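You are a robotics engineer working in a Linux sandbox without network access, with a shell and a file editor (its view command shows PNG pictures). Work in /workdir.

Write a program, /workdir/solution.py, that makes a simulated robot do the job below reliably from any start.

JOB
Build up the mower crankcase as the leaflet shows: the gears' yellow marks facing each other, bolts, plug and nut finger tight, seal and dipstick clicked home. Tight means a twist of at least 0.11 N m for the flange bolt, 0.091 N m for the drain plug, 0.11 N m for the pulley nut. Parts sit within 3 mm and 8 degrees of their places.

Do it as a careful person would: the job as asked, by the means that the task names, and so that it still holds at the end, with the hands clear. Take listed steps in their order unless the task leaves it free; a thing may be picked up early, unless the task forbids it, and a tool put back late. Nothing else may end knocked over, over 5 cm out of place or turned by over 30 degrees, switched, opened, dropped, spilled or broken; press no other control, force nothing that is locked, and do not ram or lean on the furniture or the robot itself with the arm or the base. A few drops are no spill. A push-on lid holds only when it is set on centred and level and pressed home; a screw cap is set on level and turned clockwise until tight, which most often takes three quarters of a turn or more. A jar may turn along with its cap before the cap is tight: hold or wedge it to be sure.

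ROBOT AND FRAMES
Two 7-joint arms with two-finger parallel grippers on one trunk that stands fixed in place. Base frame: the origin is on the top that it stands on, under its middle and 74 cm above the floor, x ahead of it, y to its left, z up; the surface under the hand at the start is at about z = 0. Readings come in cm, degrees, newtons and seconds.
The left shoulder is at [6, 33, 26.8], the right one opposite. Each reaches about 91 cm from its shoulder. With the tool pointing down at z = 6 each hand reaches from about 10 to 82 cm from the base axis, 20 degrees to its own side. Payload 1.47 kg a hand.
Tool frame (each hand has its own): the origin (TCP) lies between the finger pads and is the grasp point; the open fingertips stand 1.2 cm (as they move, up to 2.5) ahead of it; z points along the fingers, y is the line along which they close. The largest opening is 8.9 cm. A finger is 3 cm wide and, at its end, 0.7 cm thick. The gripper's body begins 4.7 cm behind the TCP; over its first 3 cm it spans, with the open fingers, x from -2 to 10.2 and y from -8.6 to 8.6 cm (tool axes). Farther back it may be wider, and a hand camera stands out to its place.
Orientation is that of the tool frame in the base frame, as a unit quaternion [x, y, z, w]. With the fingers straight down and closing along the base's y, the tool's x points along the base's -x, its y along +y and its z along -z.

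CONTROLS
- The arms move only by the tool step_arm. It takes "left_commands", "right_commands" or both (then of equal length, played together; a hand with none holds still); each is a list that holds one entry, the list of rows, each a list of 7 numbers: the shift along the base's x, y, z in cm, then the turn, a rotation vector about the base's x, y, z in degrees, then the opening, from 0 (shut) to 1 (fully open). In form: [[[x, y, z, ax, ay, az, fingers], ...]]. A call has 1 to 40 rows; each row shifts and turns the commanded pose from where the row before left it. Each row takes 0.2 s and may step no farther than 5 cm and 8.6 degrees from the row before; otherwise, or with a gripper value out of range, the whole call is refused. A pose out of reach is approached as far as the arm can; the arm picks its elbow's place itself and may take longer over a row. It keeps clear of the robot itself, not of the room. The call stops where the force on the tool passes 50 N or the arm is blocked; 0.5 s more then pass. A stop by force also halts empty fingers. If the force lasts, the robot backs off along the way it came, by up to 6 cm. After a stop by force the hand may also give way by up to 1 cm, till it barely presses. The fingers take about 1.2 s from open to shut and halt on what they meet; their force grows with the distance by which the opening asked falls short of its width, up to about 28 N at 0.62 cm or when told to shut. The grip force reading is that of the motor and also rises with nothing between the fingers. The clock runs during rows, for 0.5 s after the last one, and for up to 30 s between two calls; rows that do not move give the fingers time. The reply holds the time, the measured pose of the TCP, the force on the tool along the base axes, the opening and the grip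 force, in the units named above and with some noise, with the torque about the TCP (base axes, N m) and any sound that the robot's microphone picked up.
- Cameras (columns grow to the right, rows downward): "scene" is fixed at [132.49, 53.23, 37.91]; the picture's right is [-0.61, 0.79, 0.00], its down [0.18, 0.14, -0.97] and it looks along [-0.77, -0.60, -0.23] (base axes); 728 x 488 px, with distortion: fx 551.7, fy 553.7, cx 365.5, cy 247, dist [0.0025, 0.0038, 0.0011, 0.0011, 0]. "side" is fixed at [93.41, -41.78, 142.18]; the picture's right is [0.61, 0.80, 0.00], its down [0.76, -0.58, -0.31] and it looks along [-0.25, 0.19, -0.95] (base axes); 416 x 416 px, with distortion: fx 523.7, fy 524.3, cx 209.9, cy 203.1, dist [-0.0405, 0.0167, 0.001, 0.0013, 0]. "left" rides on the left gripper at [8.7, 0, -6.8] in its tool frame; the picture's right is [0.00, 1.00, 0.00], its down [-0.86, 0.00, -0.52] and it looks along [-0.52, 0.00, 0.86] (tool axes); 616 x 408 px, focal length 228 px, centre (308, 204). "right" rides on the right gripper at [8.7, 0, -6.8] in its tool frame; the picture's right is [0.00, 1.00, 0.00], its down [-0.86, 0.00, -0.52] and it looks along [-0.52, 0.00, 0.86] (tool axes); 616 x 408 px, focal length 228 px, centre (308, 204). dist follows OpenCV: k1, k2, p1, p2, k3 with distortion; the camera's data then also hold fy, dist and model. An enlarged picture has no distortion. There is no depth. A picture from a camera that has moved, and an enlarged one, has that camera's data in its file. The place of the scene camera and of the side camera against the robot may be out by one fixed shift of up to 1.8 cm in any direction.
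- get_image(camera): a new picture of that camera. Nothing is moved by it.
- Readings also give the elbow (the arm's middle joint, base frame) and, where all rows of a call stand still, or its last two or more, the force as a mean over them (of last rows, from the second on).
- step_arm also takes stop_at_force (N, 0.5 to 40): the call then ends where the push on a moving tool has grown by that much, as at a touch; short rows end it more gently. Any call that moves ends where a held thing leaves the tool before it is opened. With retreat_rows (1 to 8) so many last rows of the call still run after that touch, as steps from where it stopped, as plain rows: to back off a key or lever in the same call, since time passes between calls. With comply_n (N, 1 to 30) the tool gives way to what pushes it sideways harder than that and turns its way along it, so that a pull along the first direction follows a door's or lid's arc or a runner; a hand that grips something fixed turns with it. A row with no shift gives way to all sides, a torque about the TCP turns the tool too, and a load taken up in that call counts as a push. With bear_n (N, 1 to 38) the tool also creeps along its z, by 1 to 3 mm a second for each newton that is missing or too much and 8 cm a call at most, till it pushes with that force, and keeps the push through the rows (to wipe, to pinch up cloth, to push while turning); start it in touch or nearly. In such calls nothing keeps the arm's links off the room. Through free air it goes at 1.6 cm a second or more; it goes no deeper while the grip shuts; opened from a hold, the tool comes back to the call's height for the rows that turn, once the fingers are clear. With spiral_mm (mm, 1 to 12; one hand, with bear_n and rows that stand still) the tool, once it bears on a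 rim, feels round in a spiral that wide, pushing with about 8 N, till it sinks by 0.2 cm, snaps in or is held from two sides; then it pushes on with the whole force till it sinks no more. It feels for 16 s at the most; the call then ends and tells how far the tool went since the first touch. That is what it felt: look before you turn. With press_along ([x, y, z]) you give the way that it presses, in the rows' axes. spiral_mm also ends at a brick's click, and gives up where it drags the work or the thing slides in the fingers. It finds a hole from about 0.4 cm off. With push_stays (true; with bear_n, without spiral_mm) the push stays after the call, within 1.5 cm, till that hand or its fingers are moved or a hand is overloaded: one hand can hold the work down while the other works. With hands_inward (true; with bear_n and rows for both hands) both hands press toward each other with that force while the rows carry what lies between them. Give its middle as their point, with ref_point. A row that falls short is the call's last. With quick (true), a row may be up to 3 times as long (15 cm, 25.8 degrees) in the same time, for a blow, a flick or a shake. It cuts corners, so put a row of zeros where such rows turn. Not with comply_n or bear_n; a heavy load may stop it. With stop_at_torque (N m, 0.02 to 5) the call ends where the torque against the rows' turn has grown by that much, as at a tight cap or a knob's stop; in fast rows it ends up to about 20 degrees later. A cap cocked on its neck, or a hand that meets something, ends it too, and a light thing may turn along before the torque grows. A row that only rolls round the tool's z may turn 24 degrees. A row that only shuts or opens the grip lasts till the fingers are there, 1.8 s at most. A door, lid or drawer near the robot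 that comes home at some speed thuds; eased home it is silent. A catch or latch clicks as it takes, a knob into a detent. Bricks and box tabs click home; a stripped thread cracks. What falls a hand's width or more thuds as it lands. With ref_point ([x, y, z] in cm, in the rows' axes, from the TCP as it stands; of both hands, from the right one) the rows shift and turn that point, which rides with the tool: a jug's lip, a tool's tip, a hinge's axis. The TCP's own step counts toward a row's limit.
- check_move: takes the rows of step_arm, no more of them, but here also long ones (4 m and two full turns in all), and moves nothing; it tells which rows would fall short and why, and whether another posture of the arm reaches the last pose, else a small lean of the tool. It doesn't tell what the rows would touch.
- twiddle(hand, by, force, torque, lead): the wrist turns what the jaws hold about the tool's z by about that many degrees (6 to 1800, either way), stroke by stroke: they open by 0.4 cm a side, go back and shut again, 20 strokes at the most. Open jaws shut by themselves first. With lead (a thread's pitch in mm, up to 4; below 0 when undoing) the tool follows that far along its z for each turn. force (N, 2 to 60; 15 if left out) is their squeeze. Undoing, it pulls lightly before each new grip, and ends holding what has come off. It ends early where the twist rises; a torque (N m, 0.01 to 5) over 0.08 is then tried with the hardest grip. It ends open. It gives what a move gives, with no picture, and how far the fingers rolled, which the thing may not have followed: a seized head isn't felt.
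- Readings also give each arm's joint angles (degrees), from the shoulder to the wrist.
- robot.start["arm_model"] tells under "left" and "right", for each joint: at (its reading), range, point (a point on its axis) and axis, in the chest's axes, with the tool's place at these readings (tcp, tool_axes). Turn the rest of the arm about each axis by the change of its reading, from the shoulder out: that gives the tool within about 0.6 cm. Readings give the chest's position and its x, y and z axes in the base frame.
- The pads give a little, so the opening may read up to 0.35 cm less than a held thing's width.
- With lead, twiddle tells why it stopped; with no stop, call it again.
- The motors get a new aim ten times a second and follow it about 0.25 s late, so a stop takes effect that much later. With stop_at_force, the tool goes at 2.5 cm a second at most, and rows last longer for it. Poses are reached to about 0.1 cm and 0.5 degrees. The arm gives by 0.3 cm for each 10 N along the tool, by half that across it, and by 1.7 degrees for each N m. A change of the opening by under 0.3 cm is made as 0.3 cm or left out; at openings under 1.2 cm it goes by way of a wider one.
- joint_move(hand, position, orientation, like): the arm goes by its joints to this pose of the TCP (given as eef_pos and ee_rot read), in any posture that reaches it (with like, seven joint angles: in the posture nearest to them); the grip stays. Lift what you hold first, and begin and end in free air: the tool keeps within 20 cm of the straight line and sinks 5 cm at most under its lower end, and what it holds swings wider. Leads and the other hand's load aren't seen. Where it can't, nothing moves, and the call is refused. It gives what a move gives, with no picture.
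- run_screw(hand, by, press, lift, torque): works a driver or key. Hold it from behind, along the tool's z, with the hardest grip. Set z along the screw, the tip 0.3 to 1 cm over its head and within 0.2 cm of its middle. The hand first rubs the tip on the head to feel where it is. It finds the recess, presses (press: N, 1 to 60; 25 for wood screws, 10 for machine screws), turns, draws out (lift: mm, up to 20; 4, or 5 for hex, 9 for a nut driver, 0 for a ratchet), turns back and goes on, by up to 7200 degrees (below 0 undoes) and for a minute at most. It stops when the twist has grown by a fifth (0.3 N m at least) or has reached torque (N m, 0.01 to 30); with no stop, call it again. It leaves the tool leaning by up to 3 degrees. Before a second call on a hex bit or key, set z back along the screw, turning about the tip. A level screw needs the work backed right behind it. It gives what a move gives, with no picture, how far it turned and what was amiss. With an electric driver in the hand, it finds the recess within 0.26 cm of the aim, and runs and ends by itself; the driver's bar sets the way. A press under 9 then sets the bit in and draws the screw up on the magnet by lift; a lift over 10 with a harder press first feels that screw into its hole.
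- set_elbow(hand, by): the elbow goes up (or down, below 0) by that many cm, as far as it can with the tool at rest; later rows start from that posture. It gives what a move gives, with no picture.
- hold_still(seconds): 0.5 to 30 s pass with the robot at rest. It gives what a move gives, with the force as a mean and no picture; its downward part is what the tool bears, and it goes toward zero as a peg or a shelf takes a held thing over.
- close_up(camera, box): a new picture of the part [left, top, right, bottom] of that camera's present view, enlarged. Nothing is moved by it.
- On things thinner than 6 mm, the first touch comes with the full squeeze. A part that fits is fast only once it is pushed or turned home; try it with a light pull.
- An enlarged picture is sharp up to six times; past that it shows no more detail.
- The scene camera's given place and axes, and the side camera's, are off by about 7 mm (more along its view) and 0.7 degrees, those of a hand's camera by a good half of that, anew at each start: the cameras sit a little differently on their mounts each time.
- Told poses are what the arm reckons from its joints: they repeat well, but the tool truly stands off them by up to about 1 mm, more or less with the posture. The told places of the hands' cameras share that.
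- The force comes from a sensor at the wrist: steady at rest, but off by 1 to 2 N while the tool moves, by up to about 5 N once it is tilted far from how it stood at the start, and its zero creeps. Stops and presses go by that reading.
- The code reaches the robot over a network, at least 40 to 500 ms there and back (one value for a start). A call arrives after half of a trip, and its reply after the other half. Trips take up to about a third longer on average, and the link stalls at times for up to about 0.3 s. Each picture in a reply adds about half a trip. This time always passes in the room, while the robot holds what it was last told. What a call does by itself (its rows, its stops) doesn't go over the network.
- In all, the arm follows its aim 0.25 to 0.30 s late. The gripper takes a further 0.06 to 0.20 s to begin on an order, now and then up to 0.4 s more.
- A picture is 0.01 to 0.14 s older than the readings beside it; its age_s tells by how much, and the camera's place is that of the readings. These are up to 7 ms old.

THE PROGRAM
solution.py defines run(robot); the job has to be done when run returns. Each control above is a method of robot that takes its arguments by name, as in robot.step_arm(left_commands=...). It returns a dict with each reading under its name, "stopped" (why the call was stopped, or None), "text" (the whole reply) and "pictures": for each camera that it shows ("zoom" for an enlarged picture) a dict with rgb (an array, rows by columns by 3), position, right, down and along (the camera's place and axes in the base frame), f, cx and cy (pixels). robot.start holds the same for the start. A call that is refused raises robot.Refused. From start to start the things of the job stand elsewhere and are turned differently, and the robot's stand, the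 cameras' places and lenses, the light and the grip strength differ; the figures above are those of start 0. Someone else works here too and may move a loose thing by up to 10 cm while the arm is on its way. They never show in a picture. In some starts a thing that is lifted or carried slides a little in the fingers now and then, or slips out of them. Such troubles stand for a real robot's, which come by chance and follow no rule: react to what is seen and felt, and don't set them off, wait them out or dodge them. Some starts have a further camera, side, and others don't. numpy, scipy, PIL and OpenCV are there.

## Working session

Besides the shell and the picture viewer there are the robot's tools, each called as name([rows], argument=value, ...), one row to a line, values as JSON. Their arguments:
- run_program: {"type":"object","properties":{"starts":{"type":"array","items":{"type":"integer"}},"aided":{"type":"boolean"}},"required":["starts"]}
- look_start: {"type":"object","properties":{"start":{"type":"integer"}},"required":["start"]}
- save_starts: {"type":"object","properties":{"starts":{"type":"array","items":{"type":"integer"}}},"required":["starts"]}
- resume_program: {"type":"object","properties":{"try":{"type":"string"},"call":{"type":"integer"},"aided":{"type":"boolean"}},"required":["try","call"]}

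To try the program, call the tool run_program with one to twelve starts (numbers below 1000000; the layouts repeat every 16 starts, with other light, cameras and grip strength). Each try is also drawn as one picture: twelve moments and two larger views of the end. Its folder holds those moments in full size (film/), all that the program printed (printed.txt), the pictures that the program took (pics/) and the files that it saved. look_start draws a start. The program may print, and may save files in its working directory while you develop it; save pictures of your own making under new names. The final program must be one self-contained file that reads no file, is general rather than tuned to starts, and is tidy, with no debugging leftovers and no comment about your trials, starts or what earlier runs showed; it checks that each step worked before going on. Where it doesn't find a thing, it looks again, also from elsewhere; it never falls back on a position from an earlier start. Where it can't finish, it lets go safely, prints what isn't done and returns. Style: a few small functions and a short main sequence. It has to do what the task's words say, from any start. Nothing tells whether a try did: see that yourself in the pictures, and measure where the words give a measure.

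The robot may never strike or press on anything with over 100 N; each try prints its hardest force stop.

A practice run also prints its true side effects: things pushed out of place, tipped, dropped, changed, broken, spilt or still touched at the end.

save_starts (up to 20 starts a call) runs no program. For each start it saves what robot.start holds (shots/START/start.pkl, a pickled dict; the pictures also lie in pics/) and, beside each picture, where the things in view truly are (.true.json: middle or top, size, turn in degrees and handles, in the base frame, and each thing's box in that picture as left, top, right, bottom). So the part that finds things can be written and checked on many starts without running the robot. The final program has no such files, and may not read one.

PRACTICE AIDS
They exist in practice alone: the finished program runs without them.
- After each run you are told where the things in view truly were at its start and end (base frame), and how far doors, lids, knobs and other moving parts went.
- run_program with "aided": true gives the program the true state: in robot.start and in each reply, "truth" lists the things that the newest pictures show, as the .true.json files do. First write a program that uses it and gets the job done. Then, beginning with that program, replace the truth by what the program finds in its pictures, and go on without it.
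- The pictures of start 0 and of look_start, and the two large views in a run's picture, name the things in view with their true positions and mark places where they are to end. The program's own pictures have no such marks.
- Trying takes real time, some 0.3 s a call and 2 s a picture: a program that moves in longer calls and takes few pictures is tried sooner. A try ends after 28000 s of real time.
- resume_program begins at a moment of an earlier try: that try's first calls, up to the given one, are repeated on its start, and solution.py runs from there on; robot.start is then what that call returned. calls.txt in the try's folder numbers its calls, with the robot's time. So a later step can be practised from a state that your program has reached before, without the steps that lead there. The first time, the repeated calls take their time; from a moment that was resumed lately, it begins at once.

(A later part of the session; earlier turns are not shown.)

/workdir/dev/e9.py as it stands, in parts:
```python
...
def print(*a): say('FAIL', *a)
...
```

View /workdir/start0/pics/000_scene.png

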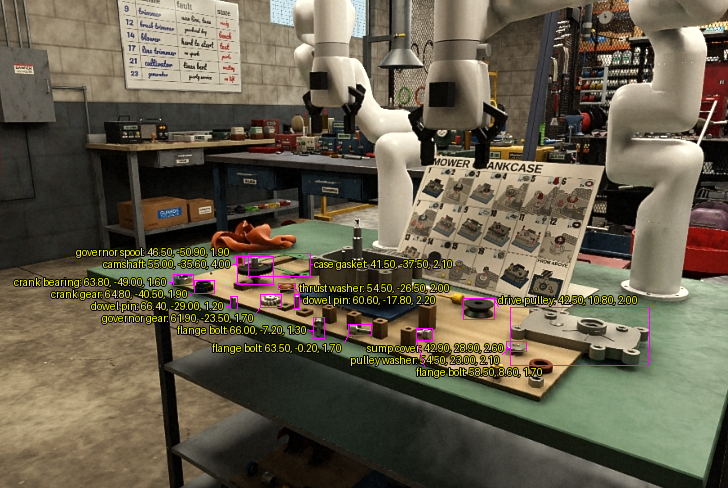

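```bash
cd /workdir && ls; ls dev; ls runs | tail -8; ls runs/*021* | head -30; cat dev/build.py; cat dev/hooks.py 2>/dev/null | head -120; nproc
```

```text
data
dev
pics
runs
shots
solution.py
src
start0
tmp
build.py
core0.py
e1.py
e2.py
e3.py
e4.py
e5.py
e6.py
e7.py
e8.py
e9.py
find.py
fp.py
hooks.py
lib.py
log.py
lowers.py
mock.py
mont.py
t_insp.py
t_inv.py
t_plan.py
util.py
views.py
021_start1
021_start10
021_start13
021_start14
021_start3
021_start4
021_start8
mock
runs/021_start0:
calls.txt
film
film.png
out.txt
pics
printed.txt
solution.py
views.pkl

runs/021_start1:
calls.txt
film
film.png
out.txt
pics
printed.txt
solution.py
views.pkl

runs/021_start10:
calls.txt
film
film.png
out.txt
pics
printed.txt
solution.py
views.pkl

import glob,sys
s=''.join(open(f).read() for f in sorted(glob.glob('/workdir/src/[a-z]_*.py')))
if len(sys.argv)>1:
    s+=open('/workdir/dev/hooks.py').read()
    for f in sys.argv[1:]: s+='\n'+open(f).read()
open('/workdir/solution.py','w').write(s); compile(s,'solution.py','exec'); print(len(s.split('\n')),'lines')


# ================================================================ DEV HOOKS
import pickle, sys, time, traceback
np.set_printoptions(precision=2, suppress=True, linewidth=200)
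_print = print
def say(*a):
    with open('out.txt', 'a') as f: _print(*a, file=f)
def show(pose): return np.r_[pose[:3, 3], tilt(pose), heading(pose[:3, 2]), heading(pose[:3, 0])].round(2)
def who(skip=2):
    f, names = sys._getframe(skip), []
    while f and len(names) < 5 and f.f_code.co_name != 'run':
        names.append(f.f_code.co_name); f = f.f_back
    return '<'.join(n for n in names if n not in ('rows', 'move', '<listcomp>', '<genexpr>'))
COUNT = dict(call=0, view=0, fit=0, tag='')
_call, _look, _fit = Hand.call, Hand.look, fit
def call(self, control, **a):
    COUNT['call'] += 1
    try: r = _call(self, control, **a)
    except Failure as e:
        say(f"  #{COUNT['call']} t={self.readings['time_s']:.0f} {self.name[0]} {control} {who()} p={self.reading('eef_pos')} stopped SLIP {e} {'thud' in self.readings['text']}"); raise
    except self.robot.Refused as e:
        COUNT['call'] -= 1; say('  REFUSED', control, e, self.reading('eef_pos'), self.reading('joint angles'), {k: np.round(v, 2).tolist() for k, v in a.items() if k in ('position', 'orientation', 'like')}); raise
    if control not in ('close_up', 'get_image'):
        o = {k: v for k, v in a.items() if not k.endswith('commands') and k not in ('hand', 'position', 'orientation', 'like')}
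        n = [len(v[0]) for k, v in a.items() if k.endswith('commands')]
        extra = ' '.join(l for l in r['text'].split('\n') if not l.startswith(('left_', 'right_', 'time_s', 'chest')) and 'joints allow' not in l)
        say(f"  #{COUNT['call']} t={r['time_s']:.0f} {self.name[0]} {control}{n or ''} {o or ''} {who()} p={self.reading('eef_pos')} f={self.reading('ft_force')} g={self.gap} {extra[:400]}")
    return r
def look(self, *a, **k):
    v = _look(self, *a, **k); v.number = COUNT['view']; COUNT['view'] += 1
    with open('views.pkl', 'ab') as f:
        pickle.dump(dict(kind='view', number=v.number, png=cv2.imencode('.png', v.rgb)[1], f=v.f, centre=v.centre, pose=v.pose, tool=self.pose, gap=self.gap,
                         hand=self.name, case=self.case, wood=self.wood, blind=cv2.imencode('.png', v.blind)[1], who=who(), tag=COUNT['tag'], call=COUNT['call']), f)
    say(f'  view {v.number} {who()} f={v.f:.0f}')
    return v
def keep(**k):
    with open('views.pkl', 'ab') as f: pickle.dump(k, f)
_go = Hand.go
def go(self, *a, **k):
    _go(self, *a, **k)
    if k.get('rest', 1): say('     off', offset(self.aim, self.pose))
Hand.call, Hand.look, Hand.go = call, look, go
def fit(shape, pose, views, spread, *a, **k):
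    r = _fit(shape, pose, views, spread, *a, **k)
    w = who()
    if not w.startswith(('candidates', 'calibrate')):
        name = next((p.name for p in KIT if p.shape is shape), 'case')
        keep(kind='fit', name=name, start=pose, pose=r[0], score=r[1], views=[v.number for v in views], who=w)
        about = a[0] if a and a[0] is not None else np.eye(4)
        d = offset(pose, r[0])
        say(f'  fit {name} v{views[0].number} {w.split("<")[0]} s={r[1]:.2f} d={np.r_[d[:3] @ about[:3, :3], d[3:] @ about[:3, :3]]} -> {show(r[0])}')
    return r
_inspect, _pick = Bench.inspect, pick
def inspect(self, thing):
    r = _inspect(self, thing)
    say(f' inspect {thing.part.name}{"?" * thing.vague} {show(thing.pose)} ->', r and (r.part.name, show(r.pose), round(r.score, 2)))
    if r: keep(kind='fit', name=r.part.name, start=thing.pose, pose=r.pose, score=r.score, views=[COUNT['view'] - 2, COUNT['view'] - 1], who='inspect')
    return r
def pick(bench, thing, hand, grasp, opening):
    T = thing.pose @ grasp.tool
    say(f' pick {thing.part.name} {hand.name} tool {show(T)} in part {show(grasp.tool)} width {grasp.width:.2f} opening {opening:.2f} cost {grasp.cost:.2f} j {hand.joints_for(T).round()}')
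    return _pick(bench, thing, hand, grasp, opening)
Bench.inspect = inspect
def pictures_back(robot):
    robot.start.setdefault('pictures', {})
    for n in ('left', 'right'):
        if n not in robot.start['pictures']: robot.start['pictures'][n] = dict(cx=308., cy=204., f=robot.get_image(camera=n)['pictures'][n]['f'], rgb=np.zeros((408, 616, 3)))
2
```

```bash
cd /workdir; ls data pics tmp shots | head -80; cat dev/lib.py
```

```text
data:
inv0.pkl
inv1.pkl
inv10.pkl
inv11.pkl
inv12.pkl
inv13.pkl
inv14.pkl
inv15.pkl
inv2.pkl
inv3.pkl
inv4.pkl
inv5.pkl
inv6.pkl
inv7.pkl
inv8.pkl
inv9.pkl
survey0.pkl
survey1.pkl
survey10.pkl
survey11.pkl
survey12.pkl
survey13.pkl
survey14.pkl
survey15.pkl
survey2.pkl
survey3.pkl
survey4.pkl
survey5.pkl
survey6.pkl
survey7.pkl
survey8.pkl
survey9.pkl

pics:

shots:
0
1
10
11
12
13
14
15
2
3
4
5
6
7
8
9

tmp:
m0.png
m1.png
m2.png
m3.png
"""dev: loads src/*.py into one namespace and adds drawing helpers"""
import glob, os, sys, pickle, json, time
from util import *
for _f in sorted(glob.glob('/workdir/src/[a-y]_*.py')):
    exec(compile(open(_f).read(), _f, 'exec'))
def told(p):
    R=np.array([p['right'],p['down'],p['along']]).T
    u,_,v=np.linalg.svd(R)
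    return frame(p['position'],u@v)
def draw(view,items,scale=2,gamma=.8,box=None):
    im=cv2.resize((255*(view.rgb[...,::-1]/255.)**gamma).astype('u1'),None,fx=scale,fy=scale,interpolation=cv2.INTER_CUBIC)
    for k,(shape,pose) in enumerate(items):
        pts,px,n=view.trace(shape,pose)
        if not len(px): continue
        c=view.contrast(px[:,None],n)[:,0]
        for p,cc in zip(px,c):
            cv2.circle(im,tuple(np.int32(((p+.5)*scale-.5)*8)),8,(0,255,0) if cc>.35 else (0,0,255),-1,cv2.LINE_AA,3)
    if box is not None:
        x0,y0,x1,y1=[int(max(b,0)*scale) for b in box]; im=im[y0:y1,x0:x1]
    return im
def show(pose): return np.r_[pose[:3,3],tilt(pose),heading(pose[:3,2]),heading(pose[:3,0])].round(3)
def crisp(shape,pose,views):
    c=[]
    for v in views:
        pts,px,n=v.trace(shape,pose)
        if len(px): c.append(v.contrast(px[:,None],n)[:,0]**2)
    return np.concatenate(c).mean() if c else 0
def refine(make,g,cases,spread,keys=None,span=.06,rounds=2,n=7,searches=0):
    """cases: list of [views,pose]; scans each dimension"""
    for it in range(rounds):
        S=make(g)
        for c in cases: c[1]=fit(S,c[1],c[0],spread,searches=searches)[0]
        for k in keys or g:
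            vals=g[k]+np.linspace(-span,span,n)
            sc=np.array([np.mean([crisp(S,T,v) for v,T in cases]) for S in (make({**g,k:x}) for x in vals)])
            i=int(np.argmax(sc)); x=vals[i]
            if 0<i<n-1: x+=(vals[1]-vals[0])*.5*(sc[i+1]-sc[i-1])/(2*sc[i]-sc[i-1]-sc[i+1]+1e-12)
            g[k]=round(float(x),3)
        span*=.6
    return g
def truth(st):
    T={}
    for f in glob.glob(f'/workdir/shots/{st}/pics/*.true.json'):
        for t in json.load(open(f))['things']: T[(t['name'],tuple(t['centre']))]=t
    return list(T.values())
def case_y(st): return [t for t in truth(st) if 'gasket' in t['name']][0]['centre'][1]+27.5
def calibrated(log,c,tags=('cal','case')):
    """views with calibrated poses; view.case is the case pose for that hand"""
    V=[]
    for p in log:
        tool=frame(p['pos'],p['R']); v=View(p,tool@CAMERA); v.tool=tool; v.tag=p['tag']; v.hand=p['hand']; V.append(v)
    for hand in ('left','right'):
        cal=[v for v in V if v.hand==hand and v.tag in tags]
        cal=[v for v in cal if fit(CASE,shift(49.5,c),[v],(.8,.8,.8,.5,.5,.5),searches=2)[1]>.6]
        if len(cal)>=2: m,K,e=calibrate([(v.tool,v) for v in cal],shift(49.5,c))
        else: m,K,e=CAMERA,shift(49.5,c),-1
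        for v in V:
            if v.hand==hand: v.pose=v.tool@m; v.case=K; v.mount=m; v.err=e
    return V
def survey(st): return calibrated(pickle.load(open(f'/workdir/data/survey{st}.pkl','rb')),case_y(st))
def aspic(v): return dict(rgb=v.rgb,position=v.pose[:3,3],right=v.pose[:3,0],down=v.pose[:3,1],along=v.pose[:3,2],f=v.f,cx=v.centre[0],cy=v.centre[1])
def circle_scan(cases,rs,zs):
    """cases: (view,pose of axis). mean contrast of circle (r,z)"""
    a=np.radians(np.arange(0,360,10.)); out=np.zeros((len(zs),len(rs)))
    R,Zz,A=np.meshgrid(rs,zs,a)
    P=np.stack([R*np.cos(A),R*np.sin(A),Zz],-1); T=np.stack([-np.sin(A),np.cos(A),0*A],-1)
    for v,pose in cases:
        px=v.project(carry(pose,P)); w=unit(v.project(carry(pose,P+.01*T))-px); n=(w[...,::-1]*[1,-1]).reshape(-1,2); px=px.reshape(-1,1,2)
        c=np.concatenate([v.contrast(px[i:i+30000],n[i:i+30000]) for i in range(0,len(px),30000)])
        out+=(c.reshape(A.shape)**2).mean(-1)
    return out/len(cases)
def peaks(sc,rs,zs,n=8,size=(9,5)):
    m=(sc>=ndimage.maximum_filter(sc,size)); ij=np.argwhere(m); ij=ij[np.argsort(-sc[m])][:n]
    return sorted([(round(zs[i],2),round(rs[j],2),round(sc[i,j],2)) for i,j in ij])
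def records(run):
    out=[]
    with open(f'/workdir/runs/{run}/views.pkl','rb') as f:
        while True:
            try: out.append(pickle.load(f))
            except EOFError: return out
def toview(r):
    v=View(dict(rgb=cv2.imdecode(r['png'],1),f=r['f'],cx=r['centre'][0]+.5,cy=r['centre'][1]+.5),r['pose'])
    v.blind=cv2.imdecode(r['blind'],0)
    for k in ('tool','gap','hand','case','wood','who','tag','number','call'): setattr(v,k,r[k])
    return v
def bgr(r): return cv2.imdecode(r['png'],1)[...,::-1]
def fitbox(im,w,h):
    s=min(w/im.shape[1],h/im.shape[0]); return cv2.resize(im,None,fx=s,fy=s,interpolation=cv2.INTER_AREA if s<1 else cv2.INTER_CUBIC)
class FakeRobot:
    def __init__(self,st): self.start=pickle.load(open(f'/workdir/shots/{st%16}/start.pkl','rb'))
    class Refused(Exception): pass
```

```bash
cd /workdir && ls runs | tr '\n' ' '; echo; ls runs/001*/pics runs/002*/pics runs/003*/pics 2>/dev/null | head -60; cat runs/021_start4/printed.txt | head -40; python3 -c "
import json
d=json.load(open('shots/0/pics/000_side.true.json'))
print(d.keys())
for t in d['things']: print(t)
"
```

```text
002_start0 003_start0 004_start0 004_start1 004_start10 004_start11 004_start2 004_start3 004_start4 004_start5 004_start6 004_start7 004_start8 004_start9 005_start1 005_start10 005_start12 005_start13 005_start14 005_start15 005_start2 005_start6 005_start7 006_start0 007_start0 008_start0 008_start4 009_start17 009_start18 009_start21 009_start22 009_start25 009_start28 009_start29 009_start31 010_start0 010_start1 010_start10 010_start11 010_start2 010_start3 011_start10 012_start10 013_start10 014_start10 015_start10 016_start10 017_start10 018_start10 019_start10 020_start0 020_start1 020_start10 020_start13 020_start14 020_start3 020_start4 020_start8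 021_start0 021_start1 021_start10 021_start13 021_start14 021_start3 021_start4 021_start8 mock 
runs/002_start0/pics:
000_left.json
000_left.png
000_right.json
000_right.png
000_scene.json
000_scene.png
000_side.json
000_side.png
001_zoom.json
001_zoom.png
002_zoom.json
002_zoom.png
003_zoom.json
003_zoom.png
004_zoom.json
004_zoom.png
005_zoom.json
005_zoom.png
006_zoom.json
006_zoom.png
007_zoom.json
007_zoom.png

runs/003_start0/pics:
000_left.json
000_left.png
000_right.json
000_right.png
000_scene.json
000_scene.png
000_side.json
000_side.png
003_left.json
003_left.png
004_zoom.json
004_zoom.png
005_zoom.json
005_zoom.png
008_left.json
008_left.png
009_zoom.json
009_zoom.png
011_left.json
011_left.png
012_zoom.json
012_zoom.png
013_zoom.json
013_zoom.png
016_left.json
016_left.png
017_zoom.json
017_zoom.png
018_zoom.json
018_zoom.png
022_zoom.json
022_zoom.png
024_zoom.json
024_zoom.png
026_zoom.json
bad [] last 19
dict_keys(['time_s', 'things'])
{'name': 'crank gear', 'centre': [64.8, -40.5, 1.9], 'size': [4.0, 4.0, 1.8], 'yaw': -107.0, 'tilt': 0, 'foot_top_z': [1.0, 2.8], 'box': [145, 276, 160, 291]}
{'name': 'camshaft', 'centre': [55.0, -35.6, 4.0], 'size': [7.6, 7.6, 6.0], 'yaw': 12.0, 'tilt': 0, 'foot_top_z': [1.0, 7.0], 'box': [131, 228, 159, 256]}
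{'name': 'governor gear', 'centre': [61.9, -23.5, 1.7], 'size': [3.9, 3.9, 1.4], 'yaw': 67.0, 'tilt': 0, 'foot_top_z': [1.0, 2.4], 'box': [189, 230, 204, 245]}
{'name': 'governor spool', 'centre': [46.5, -50.9, 1.9], 'size': [1.8, 1.8, 1.8], 'yaw': 157.0, 'tilt': 0, 'foot_top_z': [1.0, 2.8], 'box': [79, 250, 87, 256]}
{'name': 'thrust washer', 'centre': [54.5, -26.5, 2.0], 'size': [3.4, 3.4, 0.2], 'yaw': 90.0, 'tilt': 0, 'foot_top_z': [1.9, 2.1], 'box': [166, 216, 178, 229]}
{'name': 'crank bearing', 'centre': [63.8, -49.0, 1.6], 'size': [4.0, 4.0, 1.2], 'yaw': 28.0, 'tilt': 0, 'foot_top_z': [1.0, 2.2], 'box': [117, 291, 133, 307]}
{'name': 'dowel pin', 'centre': [60.6, -17.8, 2.2], 'size': [1.0, 1.0, 2.4], 'yaw': -38.0, 'tilt': 0, 'foot_top_z': [1.0, 3.4]}
{'name': 'dowel pin', 'centre': [66.4, -29.0, 1.2], 'size': [1.0, 1.0, 2.4], 'yaw': -76.0, 'tilt': 0, 'foot_top_z': [0.0, 2.4]}
{'name': 'case gasket', 'centre': [41.5, -37.5, 2.1], 'size': [19.2, 14.3, 0.2], 'yaw': 90.0, 'tilt': 0, 'foot_top_z': [2.0, 2.2], 'box': [74, 176, 152, 246]}
{'name': 'sump cover', 'centre': [42.9, 28.9, 2.6], 'size': [19.2, 14.3, 3.1], 'yaw': -85.0, 'tilt': 0, 'foot_top_z': [1.0, 4.1], 'box': [269, 55, 333, 119]}
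{'name': 'drive pulley', 'centre': [42.5, 10.8, 2.0], 'size': [5.4, 5.4, 2.0], 'yaw': -102.0, 'tilt': 0, 'foot_top_z': [1.0, 3.0], 'box': [241, 108, 259, 127]}
{'name': 'pulley washer', 'centre': [54.5, 23.0, 2.1], 'size': [3.0, 3.0, 0.3], 'yaw': 90.0, 'tilt': 0, 'foot_top_z': [1.9, 2.2], 'box': [302, 120, 312, 129]}
{'name': 'flange bolt', 'centre': [66.0, -7.2, 1.3], 'size': [1.8, 1.8, 3.7], 'yaw': 35.0, 'tilt': 55, 'foot_top_z': [-0.5, 3.1], 'box': [246, 210, 257, 218]}
{'name': 'flange bolt', 'centre': [63.5, -0.2, 1.7], 'size': [1.8, 1.8, 3.7], 'yaw': 92.0, 'tilt': 78, 'foot_top_z': [0.3, 3.1], 'box': [262, 186, 269, 200]}
{'name': 'flange bolt', 'centre': [50.4, 4.9, 1.7], 'size': [1.8, 1.8, 3.7], 'yaw': 30.0, 'tilt': 78, 'foot_top_z': [0.3, 3.1], 'box': [244, 146, 257, 153]}
{'name': 'flange bolt', 'centre': [58.5, 8.6, 1.7], 'size': [1.8, 1.8, 3.7], 'yaw': -57.0, 'tilt': 78, 'foot_top_z': [0.3, 3.1], 'box': [272, 156, 285, 166]}
```

```bash
cd /workdir && python3 -c "
import cv2,glob
for f in sorted(glob.glob('runs/003_start0/pics/*zoom.png'))+sorted(glob.glob('runs/002_start0/pics/*zoom.png')): print(f, cv2.imread(f).shape)
"; cat dev/mont.py; python3 dev/mont.py /tmp/m.png 4 0.5 runs/003_start0/pics/*zoom.png
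```

```text
runs/003_start0/pics/004_zoom.png (408, 616, 3)
runs/003_start0/pics/005_zoom.png (408, 616, 3)
runs/003_start0/pics/009_zoom.png (408, 616, 3)
runs/003_start0/pics/012_zoom.png (408, 616, 3)
runs/003_start0/pics/013_zoom.png (408, 616, 3)
runs/003_start0/pics/017_zoom.png (408, 616, 3)
runs/003_start0/pics/018_zoom.png (408, 616, 3)
runs/003_start0/pics/022_zoom.png (408, 616, 3)
runs/003_start0/pics/024_zoom.png (408, 616, 3)
runs/003_start0/pics/026_zoom.png (408, 616, 3)
runs/003_start0/pics/029_zoom.png (408, 616, 3)
runs/003_start0/pics/031_zoom.png (408, 616, 3)
runs/003_start0/pics/033_zoom.png (408, 616, 3)
runs/003_start0/pics/036_zoom.png (408, 616, 3)
runs/003_start0/pics/038_zoom.png (408, 616, 3)
runs/003_start0/pics/040_zoom.png (408, 616, 3)
runs/003_start0/pics/043_zoom.png (408, 616, 3)
runs/003_start0/pics/045_zoom.png (408, 616, 3)
runs/003_start0/pics/047_zoom.png (408, 616, 3)
runs/003_start0/pics/050_zoom.png (408, 616, 3)
runs/003_start0/pics/052_zoom.png (408, 616, 3)
runs/003_start0/pics/054_zoom.png (408, 616, 3)
runs/003_start0/pics/057_zoom.png (408, 616, 3)
runs/003_start0/pics/058_zoom.png (408, 616, 3)
runs/003_start0/pics/062_zoom.png (408, 616, 3)
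runs/003_start0/pics/064_zoom.png (408, 616, 3)
runs/003_start0/pics/066_zoom.png (408, 616, 3)
runs/003_start0/pics/069_zoom.png (408, 616, 3)
runs/003_start0/pics/071_zoom.png (408, 616, 3)
runs/003_start0/pics/074_zoom.png (408, 616, 3)
runs/003_start0/pics/076_zoom.png (408, 616, 3)
runs/003_start0/pics/078_zoom.png (408, 616, 3)
runs/003_start0/pics/081_zoom.png (408, 616, 3)
runs/003_start0/pics/083_zoom.png (408, 616, 3)
runs/003_start0/pics/086_zoom.png (408, 616, 3)
runs/003_start0/pics/088_zoom.png (408, 616, 3)
runs/003_start0/pics/091_zoom.png (408, 616, 3)
runs/003_start0/pics/093_zoom.png (408, 616, 3)
runs/003_start0/pics/095_zoom.png (408, 616, 3)
runs/002_start0/pics/001_zoom.png (485, 728, 3)
runs/002_start0/pics/002_zoom.png (485, 728, 3)
runs/002_start0/pics/003_zoom.png (485, 728, 3)
runs/002_start0/pics/004_zoom.png (485, 728, 3)
runs/002_start0/pics/005_zoom.png (485, 728, 3)
runs/002_start0/pics/006_zoom.png (408, 616, 3)
runs/002_start0/pics/007_zoom.png (408, 616, 3)
import sys, cv2, numpy as np
def montage(ims, cols, out, scale=1.0, labels=None):
    ims=[cv2.imread(i) if isinstance(i,str) else i for i in ims]
    ims=[cv2.resize(i,None,fx=scale,fy=scale,interpolation=cv2.INTER_AREA if scale<1 else cv2.INTER_CUBIC) for i in ims]
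    h=max(i.shape[0] for i in ims); w=max(i.shape[1] for i in ims)
    rows=(len(ims)+cols-1)//cols
    M=np.zeros((rows*h,cols*w,3),np.uint8)
    for k,i in enumerate(ims):
        if i.ndim==2: i=cv2.cvtColor(i,cv2.COLOR_GRAY2BGR)
        M[k//cols*h:k//cols*h+i.shape[0],k%cols*w:k%cols*w+i.shape[1]]=i
        if labels: cv2.putText(M,str(labels[k]),(k%cols*w+4,k//cols*h+16),0,0.55,(0,255,255),2)
    cv2.imwrite(out,M)
if __name__=='__main__':
    out,cols,scale=sys.argv[1],int(sys.argv[2]),float(sys.argv[3])
    fs=sys.argv[4:]
    montage(fs,cols,out,scale,[f.split('/')[-1][:-4] for f in fs])
```

View /tmp/m.png

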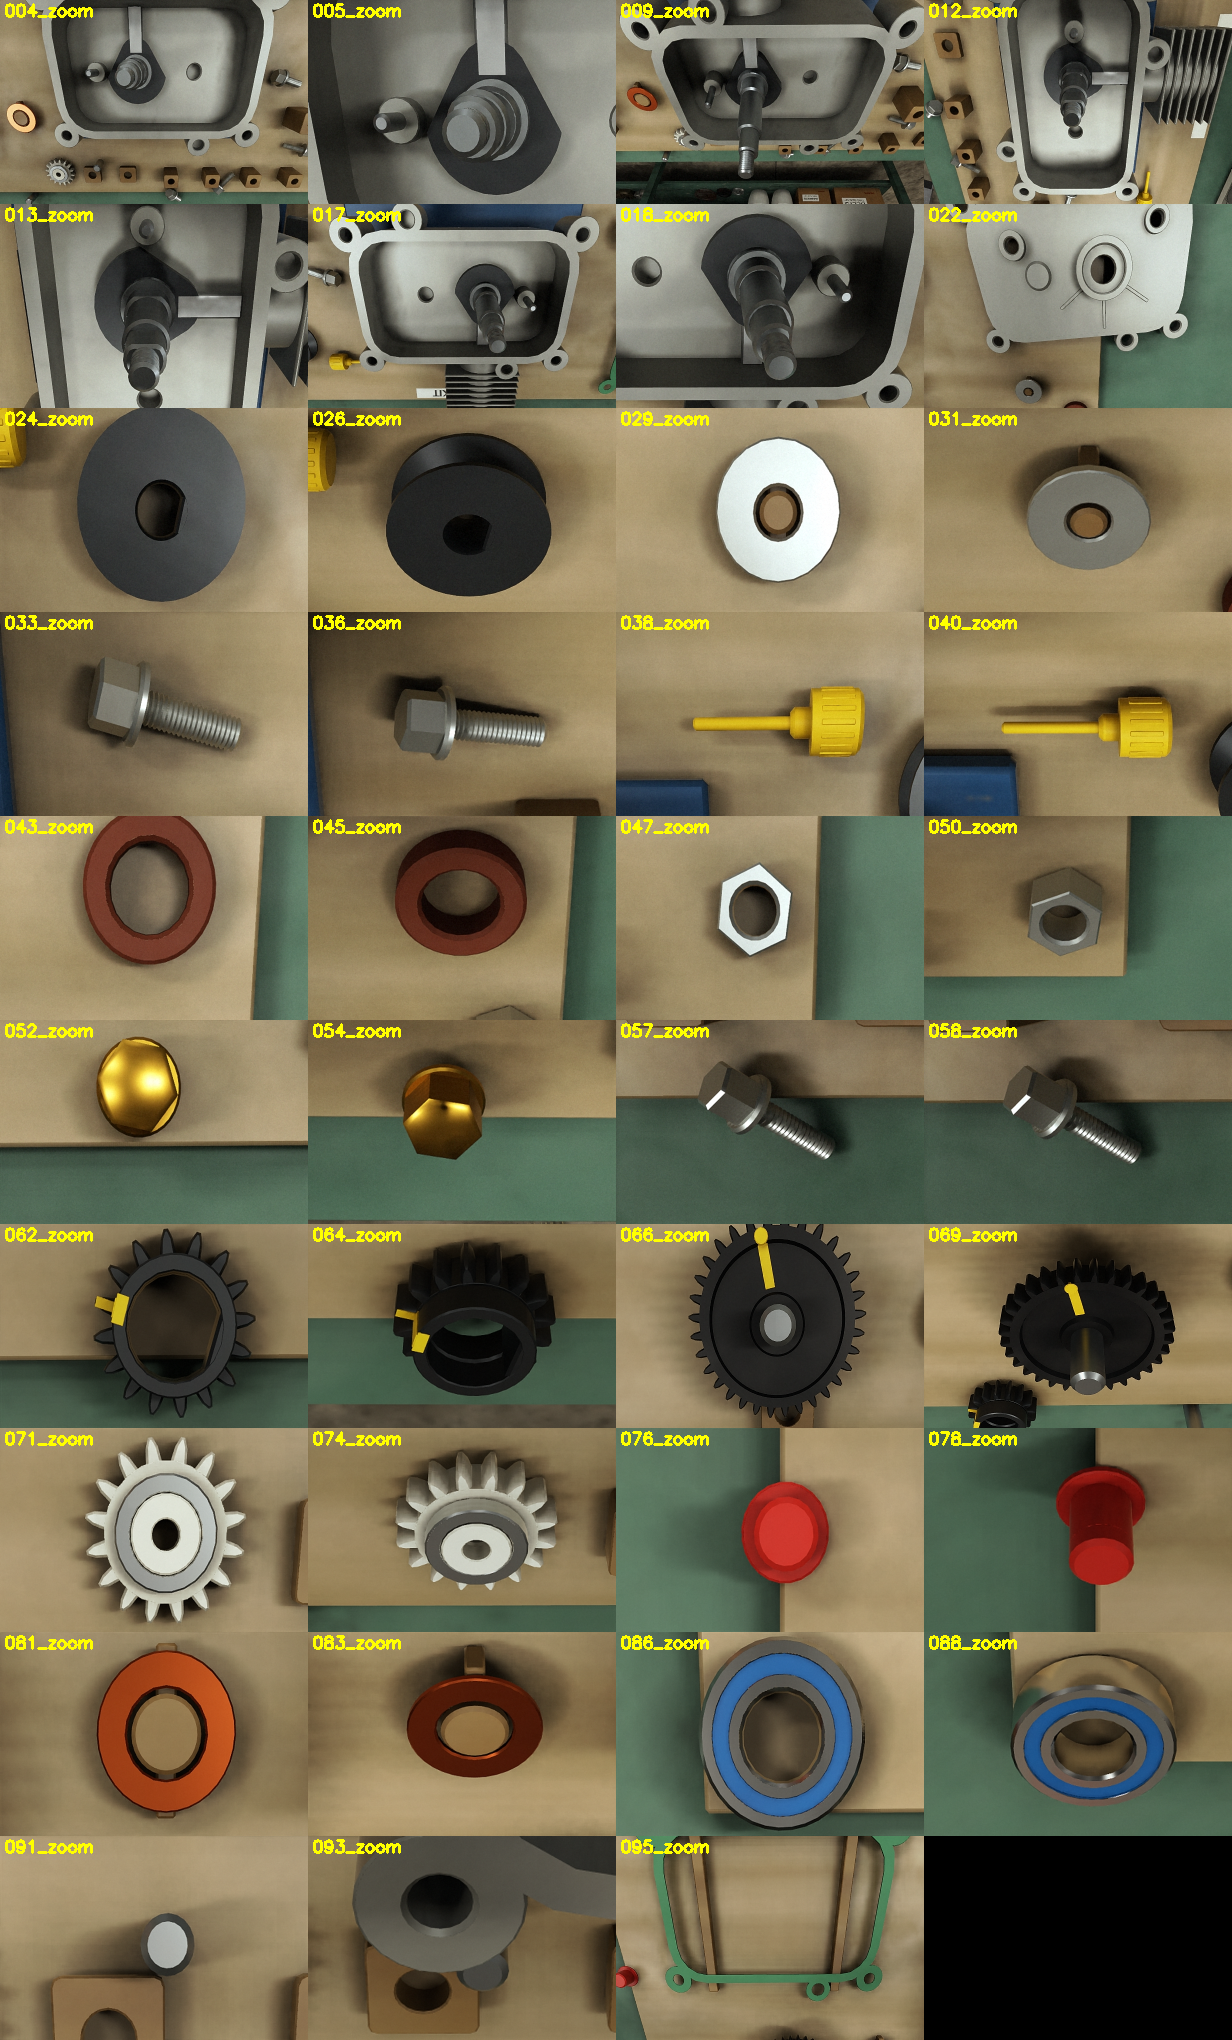

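```bash
cd /workdir && python3 dev/mont.py /tmp/m.png 2 1.0 runs/002_start0/pics/00[2-5]_zoom.png; cat runs/021_start4/calls.txt | head -5; ls runs/021_start4/ runs/021_start4/film
```

```text
1 3.3 s joint_move
2 4.5 s step_arm
3 9.0 s joint_move
4 10.2 s step_arm
5 10.4 s close_up
runs/021_start4/:
calls.txt
film
film.png
out.txt
pics
printed.txt
solution.py
views.pkl

runs/021_start4/film:
00_0s.png
01_49s.png
02_150s.png
03_233s.png
04_373s.png
05_573s.png
06_886s.png
07_1099s.png
08_1392s.png
09_1749s.png
10_2543s.png
11_2891s.png
```

View /tmp/m.png

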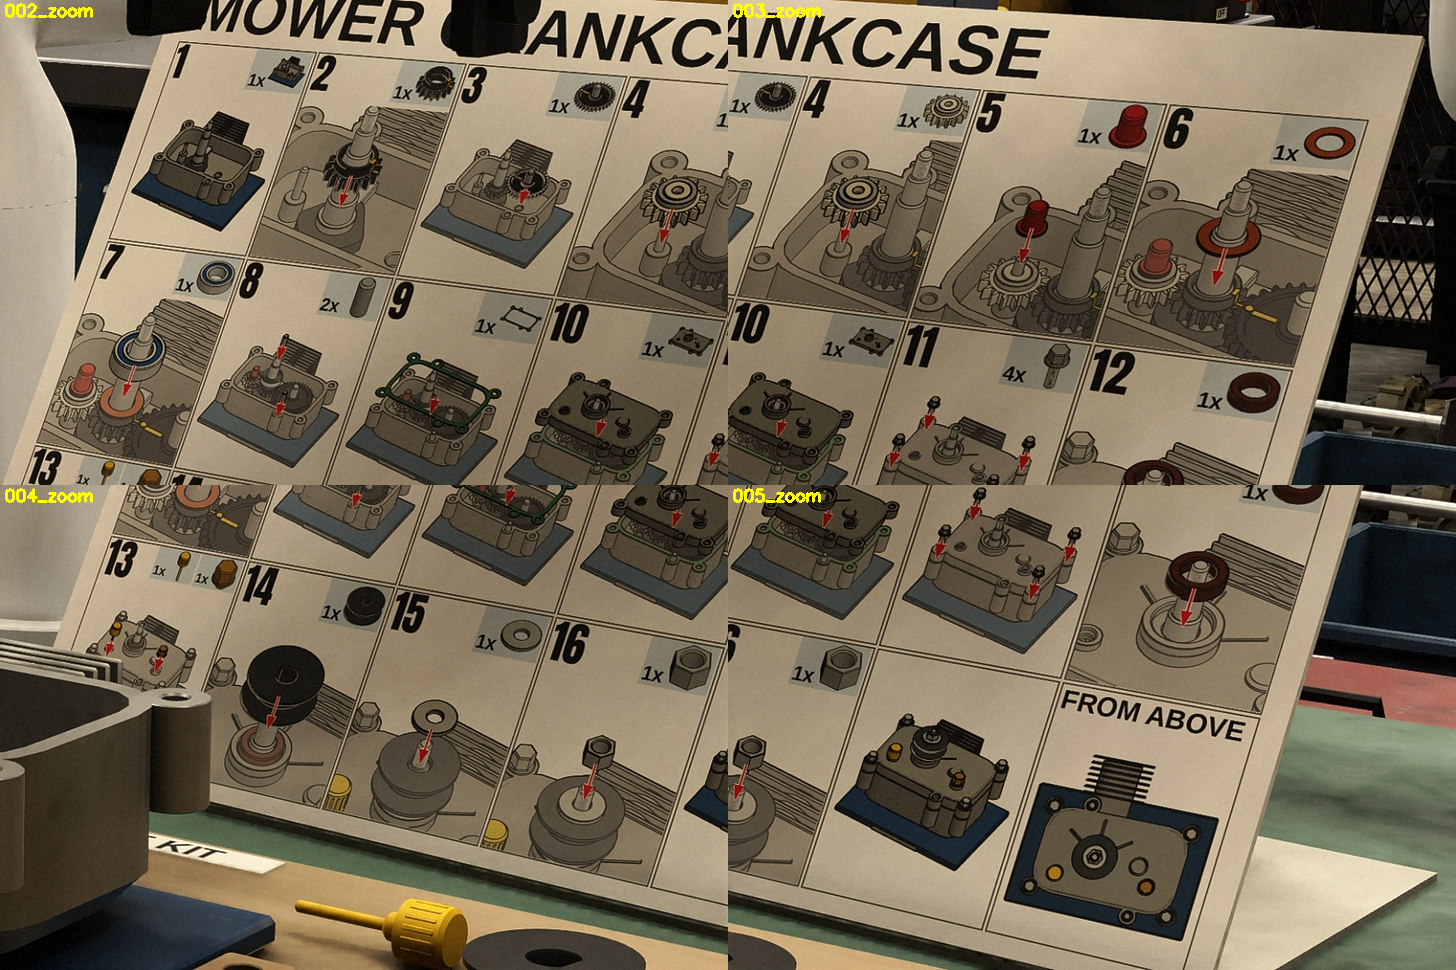

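```bash
cd /workdir && python3 -c "
import cv2
im=cv2.imread('runs/021_start4/film.png'); print(im.shape)
h=im.shape[0]
cv2.imwrite('/tmp/m.png',im[int(h*0.52):])
"; python3 dev/lowers.py 021 6 7 | cut -c1-260 | head -70
```

```text
(1000, 1280, 3)
 0 s6 at -6.10,-4.04 z9.68 t0.1 | F5T +0.01,-0.03 z8.89 | F6T +0.01,-0.03 z8.87 | F20 +0.12,+0.06 z8.62 f-4,-1,15 | F38 +0.25,+0.13 z7.96 f-9,-2,32 | => T z8.72 t5.3
 1 s6 at -6.11,-4.03 z9.75 t0.3 | F5T +0.07,-0.03 z9.33 | S +0.02,-0.04 z8.71 f-0,-2,8 | F6T +0.03,-0.04 z8.70 | F20 +0.17,-0.06 z8.61 f-4,5,18 | F38 +0.36,-0.11 z8.03 f-9,11,35 | => T z8.79 t5.4
10 s6 at -5.99,-4.03 z9.75 t0.3 | F5T +0.02,+0.03 z9.35 | S -0.08,-0.11 z8.87 | F6T -0.08,-0.11 z8.87 | F20 +0.06,+0.08 z8.69 f-5,-3,16 | F38 +0.19,+0.20 z8.12 f-8,-7,31 | => T z8.58 t10.9
13 s6 at -6.03,-4.00 z9.73 t0.4 | F5T +0.06,-0.04 z9.13 | F6T +0.06,-0.04 z9.13 | F20 +0.26,-0.06 z8.72 f-3,5,17 | F38 +0.35,-0.06 z8.01 f-8,10,32 | => F z8.98 t3.0
13 s6 at -6.05,-3.99 z9.75 t0.2 | F5T +0.11,+0.07 z9.00 | F6T +0.11,+0.07 z9.00 | F20 +0.16,+0.16 z8.70 f-5,-4,17 | F38 +0.28,+0.27 z8.14 f-10,-9,34 | => T z8.74 t6.8
14 s6 at -6.08,-3.97 z9.73 t0.4 | F5T +0.05,+0.02 z9.34 | S -0.02,-0.17 z8.75 | F6T -0.01,-0.16 z8.75 | F20 +0.17,-0.05 z8.57 f-5,-3,17 | F38 +0.29,-0.02 z8.07 f-9,-5,33 | => T z8.57 t11.1
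 3 s6 at -6.04,-3.95 z9.68 t0.1 | F5T +0.02,+0.02 z9.33 | S +0.10,-0.13 z8.73 | F6T +0.12,-0.09 z8.72 | F20 +0.21,+0.07 z8.65 f-4,-4,15 | F38 +0.44,+0.17 z7.83 f-6,-6,25 | => T z7.74 t1.5
 4 s6 at -6.05,-3.96 z9.78 t0.2 | F5T +0.04,+0.03 z9.34 | S +0.16,+0.12 z8.70 f0,-9,10 | F6T +0.16,+0.16 z8.66 | F20 +0.19,+0.15 z8.66 f-6,-6,17 | F38 +0.44,+0.25 z7.97 f-8,-10,31 | => F z9.02 t13.2
 4 s6 at -6.02,-3.97 z9.67 t0.2 | F5T +0.01,+0.04 z9.34 | S -0.05,+0.05 z8.80 f5,0,4 | F6T -0.05,+0.05 z8.80 | F20 +0.09,+0.13 z8.66 f-4,-5,17 | F38 +0.21,+0.29 z8.12 f-9,-7,33 | => F z9.02 t6.6
 4 s6 at -6.11,-4.01 z9.74 t0.4 | F5T +0.07,+0.04 z9.33 | S +0.06,+0.10 z8.73 f2,-0,8 | F6T +0.04,+0.09 z8.73 | F20 +0.09,+0.09 z8.70 f-1,-3,16 | F38 +0.28,+0.23 z8.04 f-5,-8,33 | => F z9.02 t5.4
 4 s6 at -6.04,-3.95 z9.79 t0.0 | F5T +0.03,-0.04 z9.09 | F6T +0.03,-0.04 z9.08 | F20 +0.13,+0.09 z8.77 f-4,-6,18 | F38 +0.26,+0.24 z8.11 f-8,-8,35 | => T z8.69 t8.1
 8 s6 at -6.01,-3.94 z9.72 t0.3 | F5T +0.03,-0.09 z9.28 | S -0.16,-0.03 z8.69 f-1,1,14 | F6T -0.11,-0.07 z8.64 | F20 -0.05,-0.12 z8.58 f-5,4,16 | F38 +0.18,-0.12 z7.95 f-5,8,28 | => F z9.34 t2.8
 8 s6 at -6.05,-4.03 z9.77 t0.1 | F5T -0.01,+0.00 z9.27 | S -0.06,+0.04 z8.64 f9,-2,5 | F6T -0.07,+0.04 z8.64 | F20 +0.07,-0.02 z8.55 f-4,4,15 | F38 +0.23,-0.06 z8.06 f-7,9,31 | => T z8.69 t1.0
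 0 s7 at 6.01,3.99 z9.62 t0.2 | F5T +0.05,+0.02 z9.28 | S +0.04,+0.03 z8.75 f-0,2,7 | F6T +0.04,+0.03 z8.75 | F20 +0.02,+0.01 z8.75 f-5,-1,14 | F38 +0.25,+0.13 z8.09 f-7,-3,29 | => F z8.93 t6.9
 0 s7 at 6.04,3.99 z9.68 t0.2 | F5T +0.04,+0.01 z9.30 | S +0.10,-0.04 z8.72 f-2,3,6 | F6T +0.14,-0.06 z8.70 | F20 +0.14,-0.07 z8.70 f-5,7,14 | F38 +0.33,-0.19 z8.05 f-4,6,24 | => F z8.95 t4.2
 0 s7 at 6.04,3.96 z9.69 t0.3 | F5T +0.01,-0.01 z9.30 | S +0.19,-0.19 z8.68 f-6,9,8 | F6T +0.20,-0.20 z8.66 | F20 +0.20,-0.20 z8.66 f-8,6,14 | F38 +0.45,-0.30 z8.09 f-10,8,26 | => F z9.12 t6.7
 0 s7 at 6.05,3.94 z9.76 t0.1 | F5T +0.02,+0.00 z9.37 | S -0.15,+0.12 z8.77 f-3,-0,8 | F6T -0.13,+0.15 z8.74 | F20 -0.13,+0.14 z8.72 f-5,2,13 | F38 +0.13,-0.04 z8.15 f-6,3,24 | => T z8.56 t0.1
 1 s7 at 6.06,3.95 z9.70 t0.1 | F5T +0.05,+0.01 z9.07 | F6T +0.05,-0.01 z9.01 | F20 +0.14,-0.07 z8.73 f-4,2,17 | F38 +0.32,-0.15 z8.14 f-9,4,33 | => F z8.88 t6.7
 1 s7 at 6.09,4.05 z9.78 t0.5 | F5T +0.06,-0.05 z9.39 | S +0.09,-0.06 z8.72 f-7,-3,9 | F6T +0.22,-0.08 z8.63 | F20 +0.23,-0.12 z8.60 f-6,2,15 | F38 +0.51,-0.23 z7.83 f-8,3,26 | => T z7.98 t3.1
10 s7 at 6.06,4.00 z9.72 t0.1 | F5T +0.06,-0.03 z9.13 | S +0.11,-0.11 z8.43 f-6,8,8 | F6 +0.10,-0.11 z8.43 f-7,8,13 | F20 +0.28,-0.19 z8.11 f-6,8,18 | => T z8.28 t6.2
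13 s7 at 6.04,4.03 z9.72 t0.1 | F5T +0.08,-0.02 z8.91 | F6T +0.08,-0.03 z8.91 | F20 +0.15,-0.03 z8.67 f-4,4,15 | F38 +0.33,-0.09 z8.04 f-9,6,30 | => T z8.69 t5.7
14 s7 at 6.06,4.03 z9.66 t0.2 | F5T +0.03,-0.05 z9.29 | S +0.04,-0.04 z8.36 f-4,0,9 | F6 +0.05,-0.05 z8.35 f-6,1,12 | F20 +0.12,-0.07 z8.18 f-7,2,18 | => T z8.54 t3.8
 3 s7 at 6.06,3.95 z9.73 t0.1 | F5T +0.02,+0.06 z9.32 | S +0.10,+0.10 z8.72 f1,2,8 | F6T +0.11,+0.11 z8.71 f4,2,-1 | F20 +0.10,+0.08 z8.71 f-2,-2,13 | F38 +0.26,+0.22 z8.08 f-4,-5,24 | => T z8.78 t6.0
 4 s7 at 6.00,4.00 z9.73 t0.4 | F5T +0.04,-0.02 z9.35 | S +0.14,-0.15 z8.72 f-1,6,7 | F6T +0.15,-0.15 z8.71 | F20 +0.23,-0.16 z8.64 f-7,4,16 | F38 +0.48,-0.27 z8.07 f-10,6,30 | => T z8.09 t3.2
 8 s7 at 6.05,3.99 z9.76 t0.2 | F5T +0.11,+0.03 z9.30 | S +0.19,+0.07 z8.68 | F6T +0.20,+0.07 z8.68 | F20 +0.24,+0.09 z8.64 f-6,-5,15 | F38 +0.41,+0.21 z8.14 f-9,-7,27 | => T z8.82 t7.6
```

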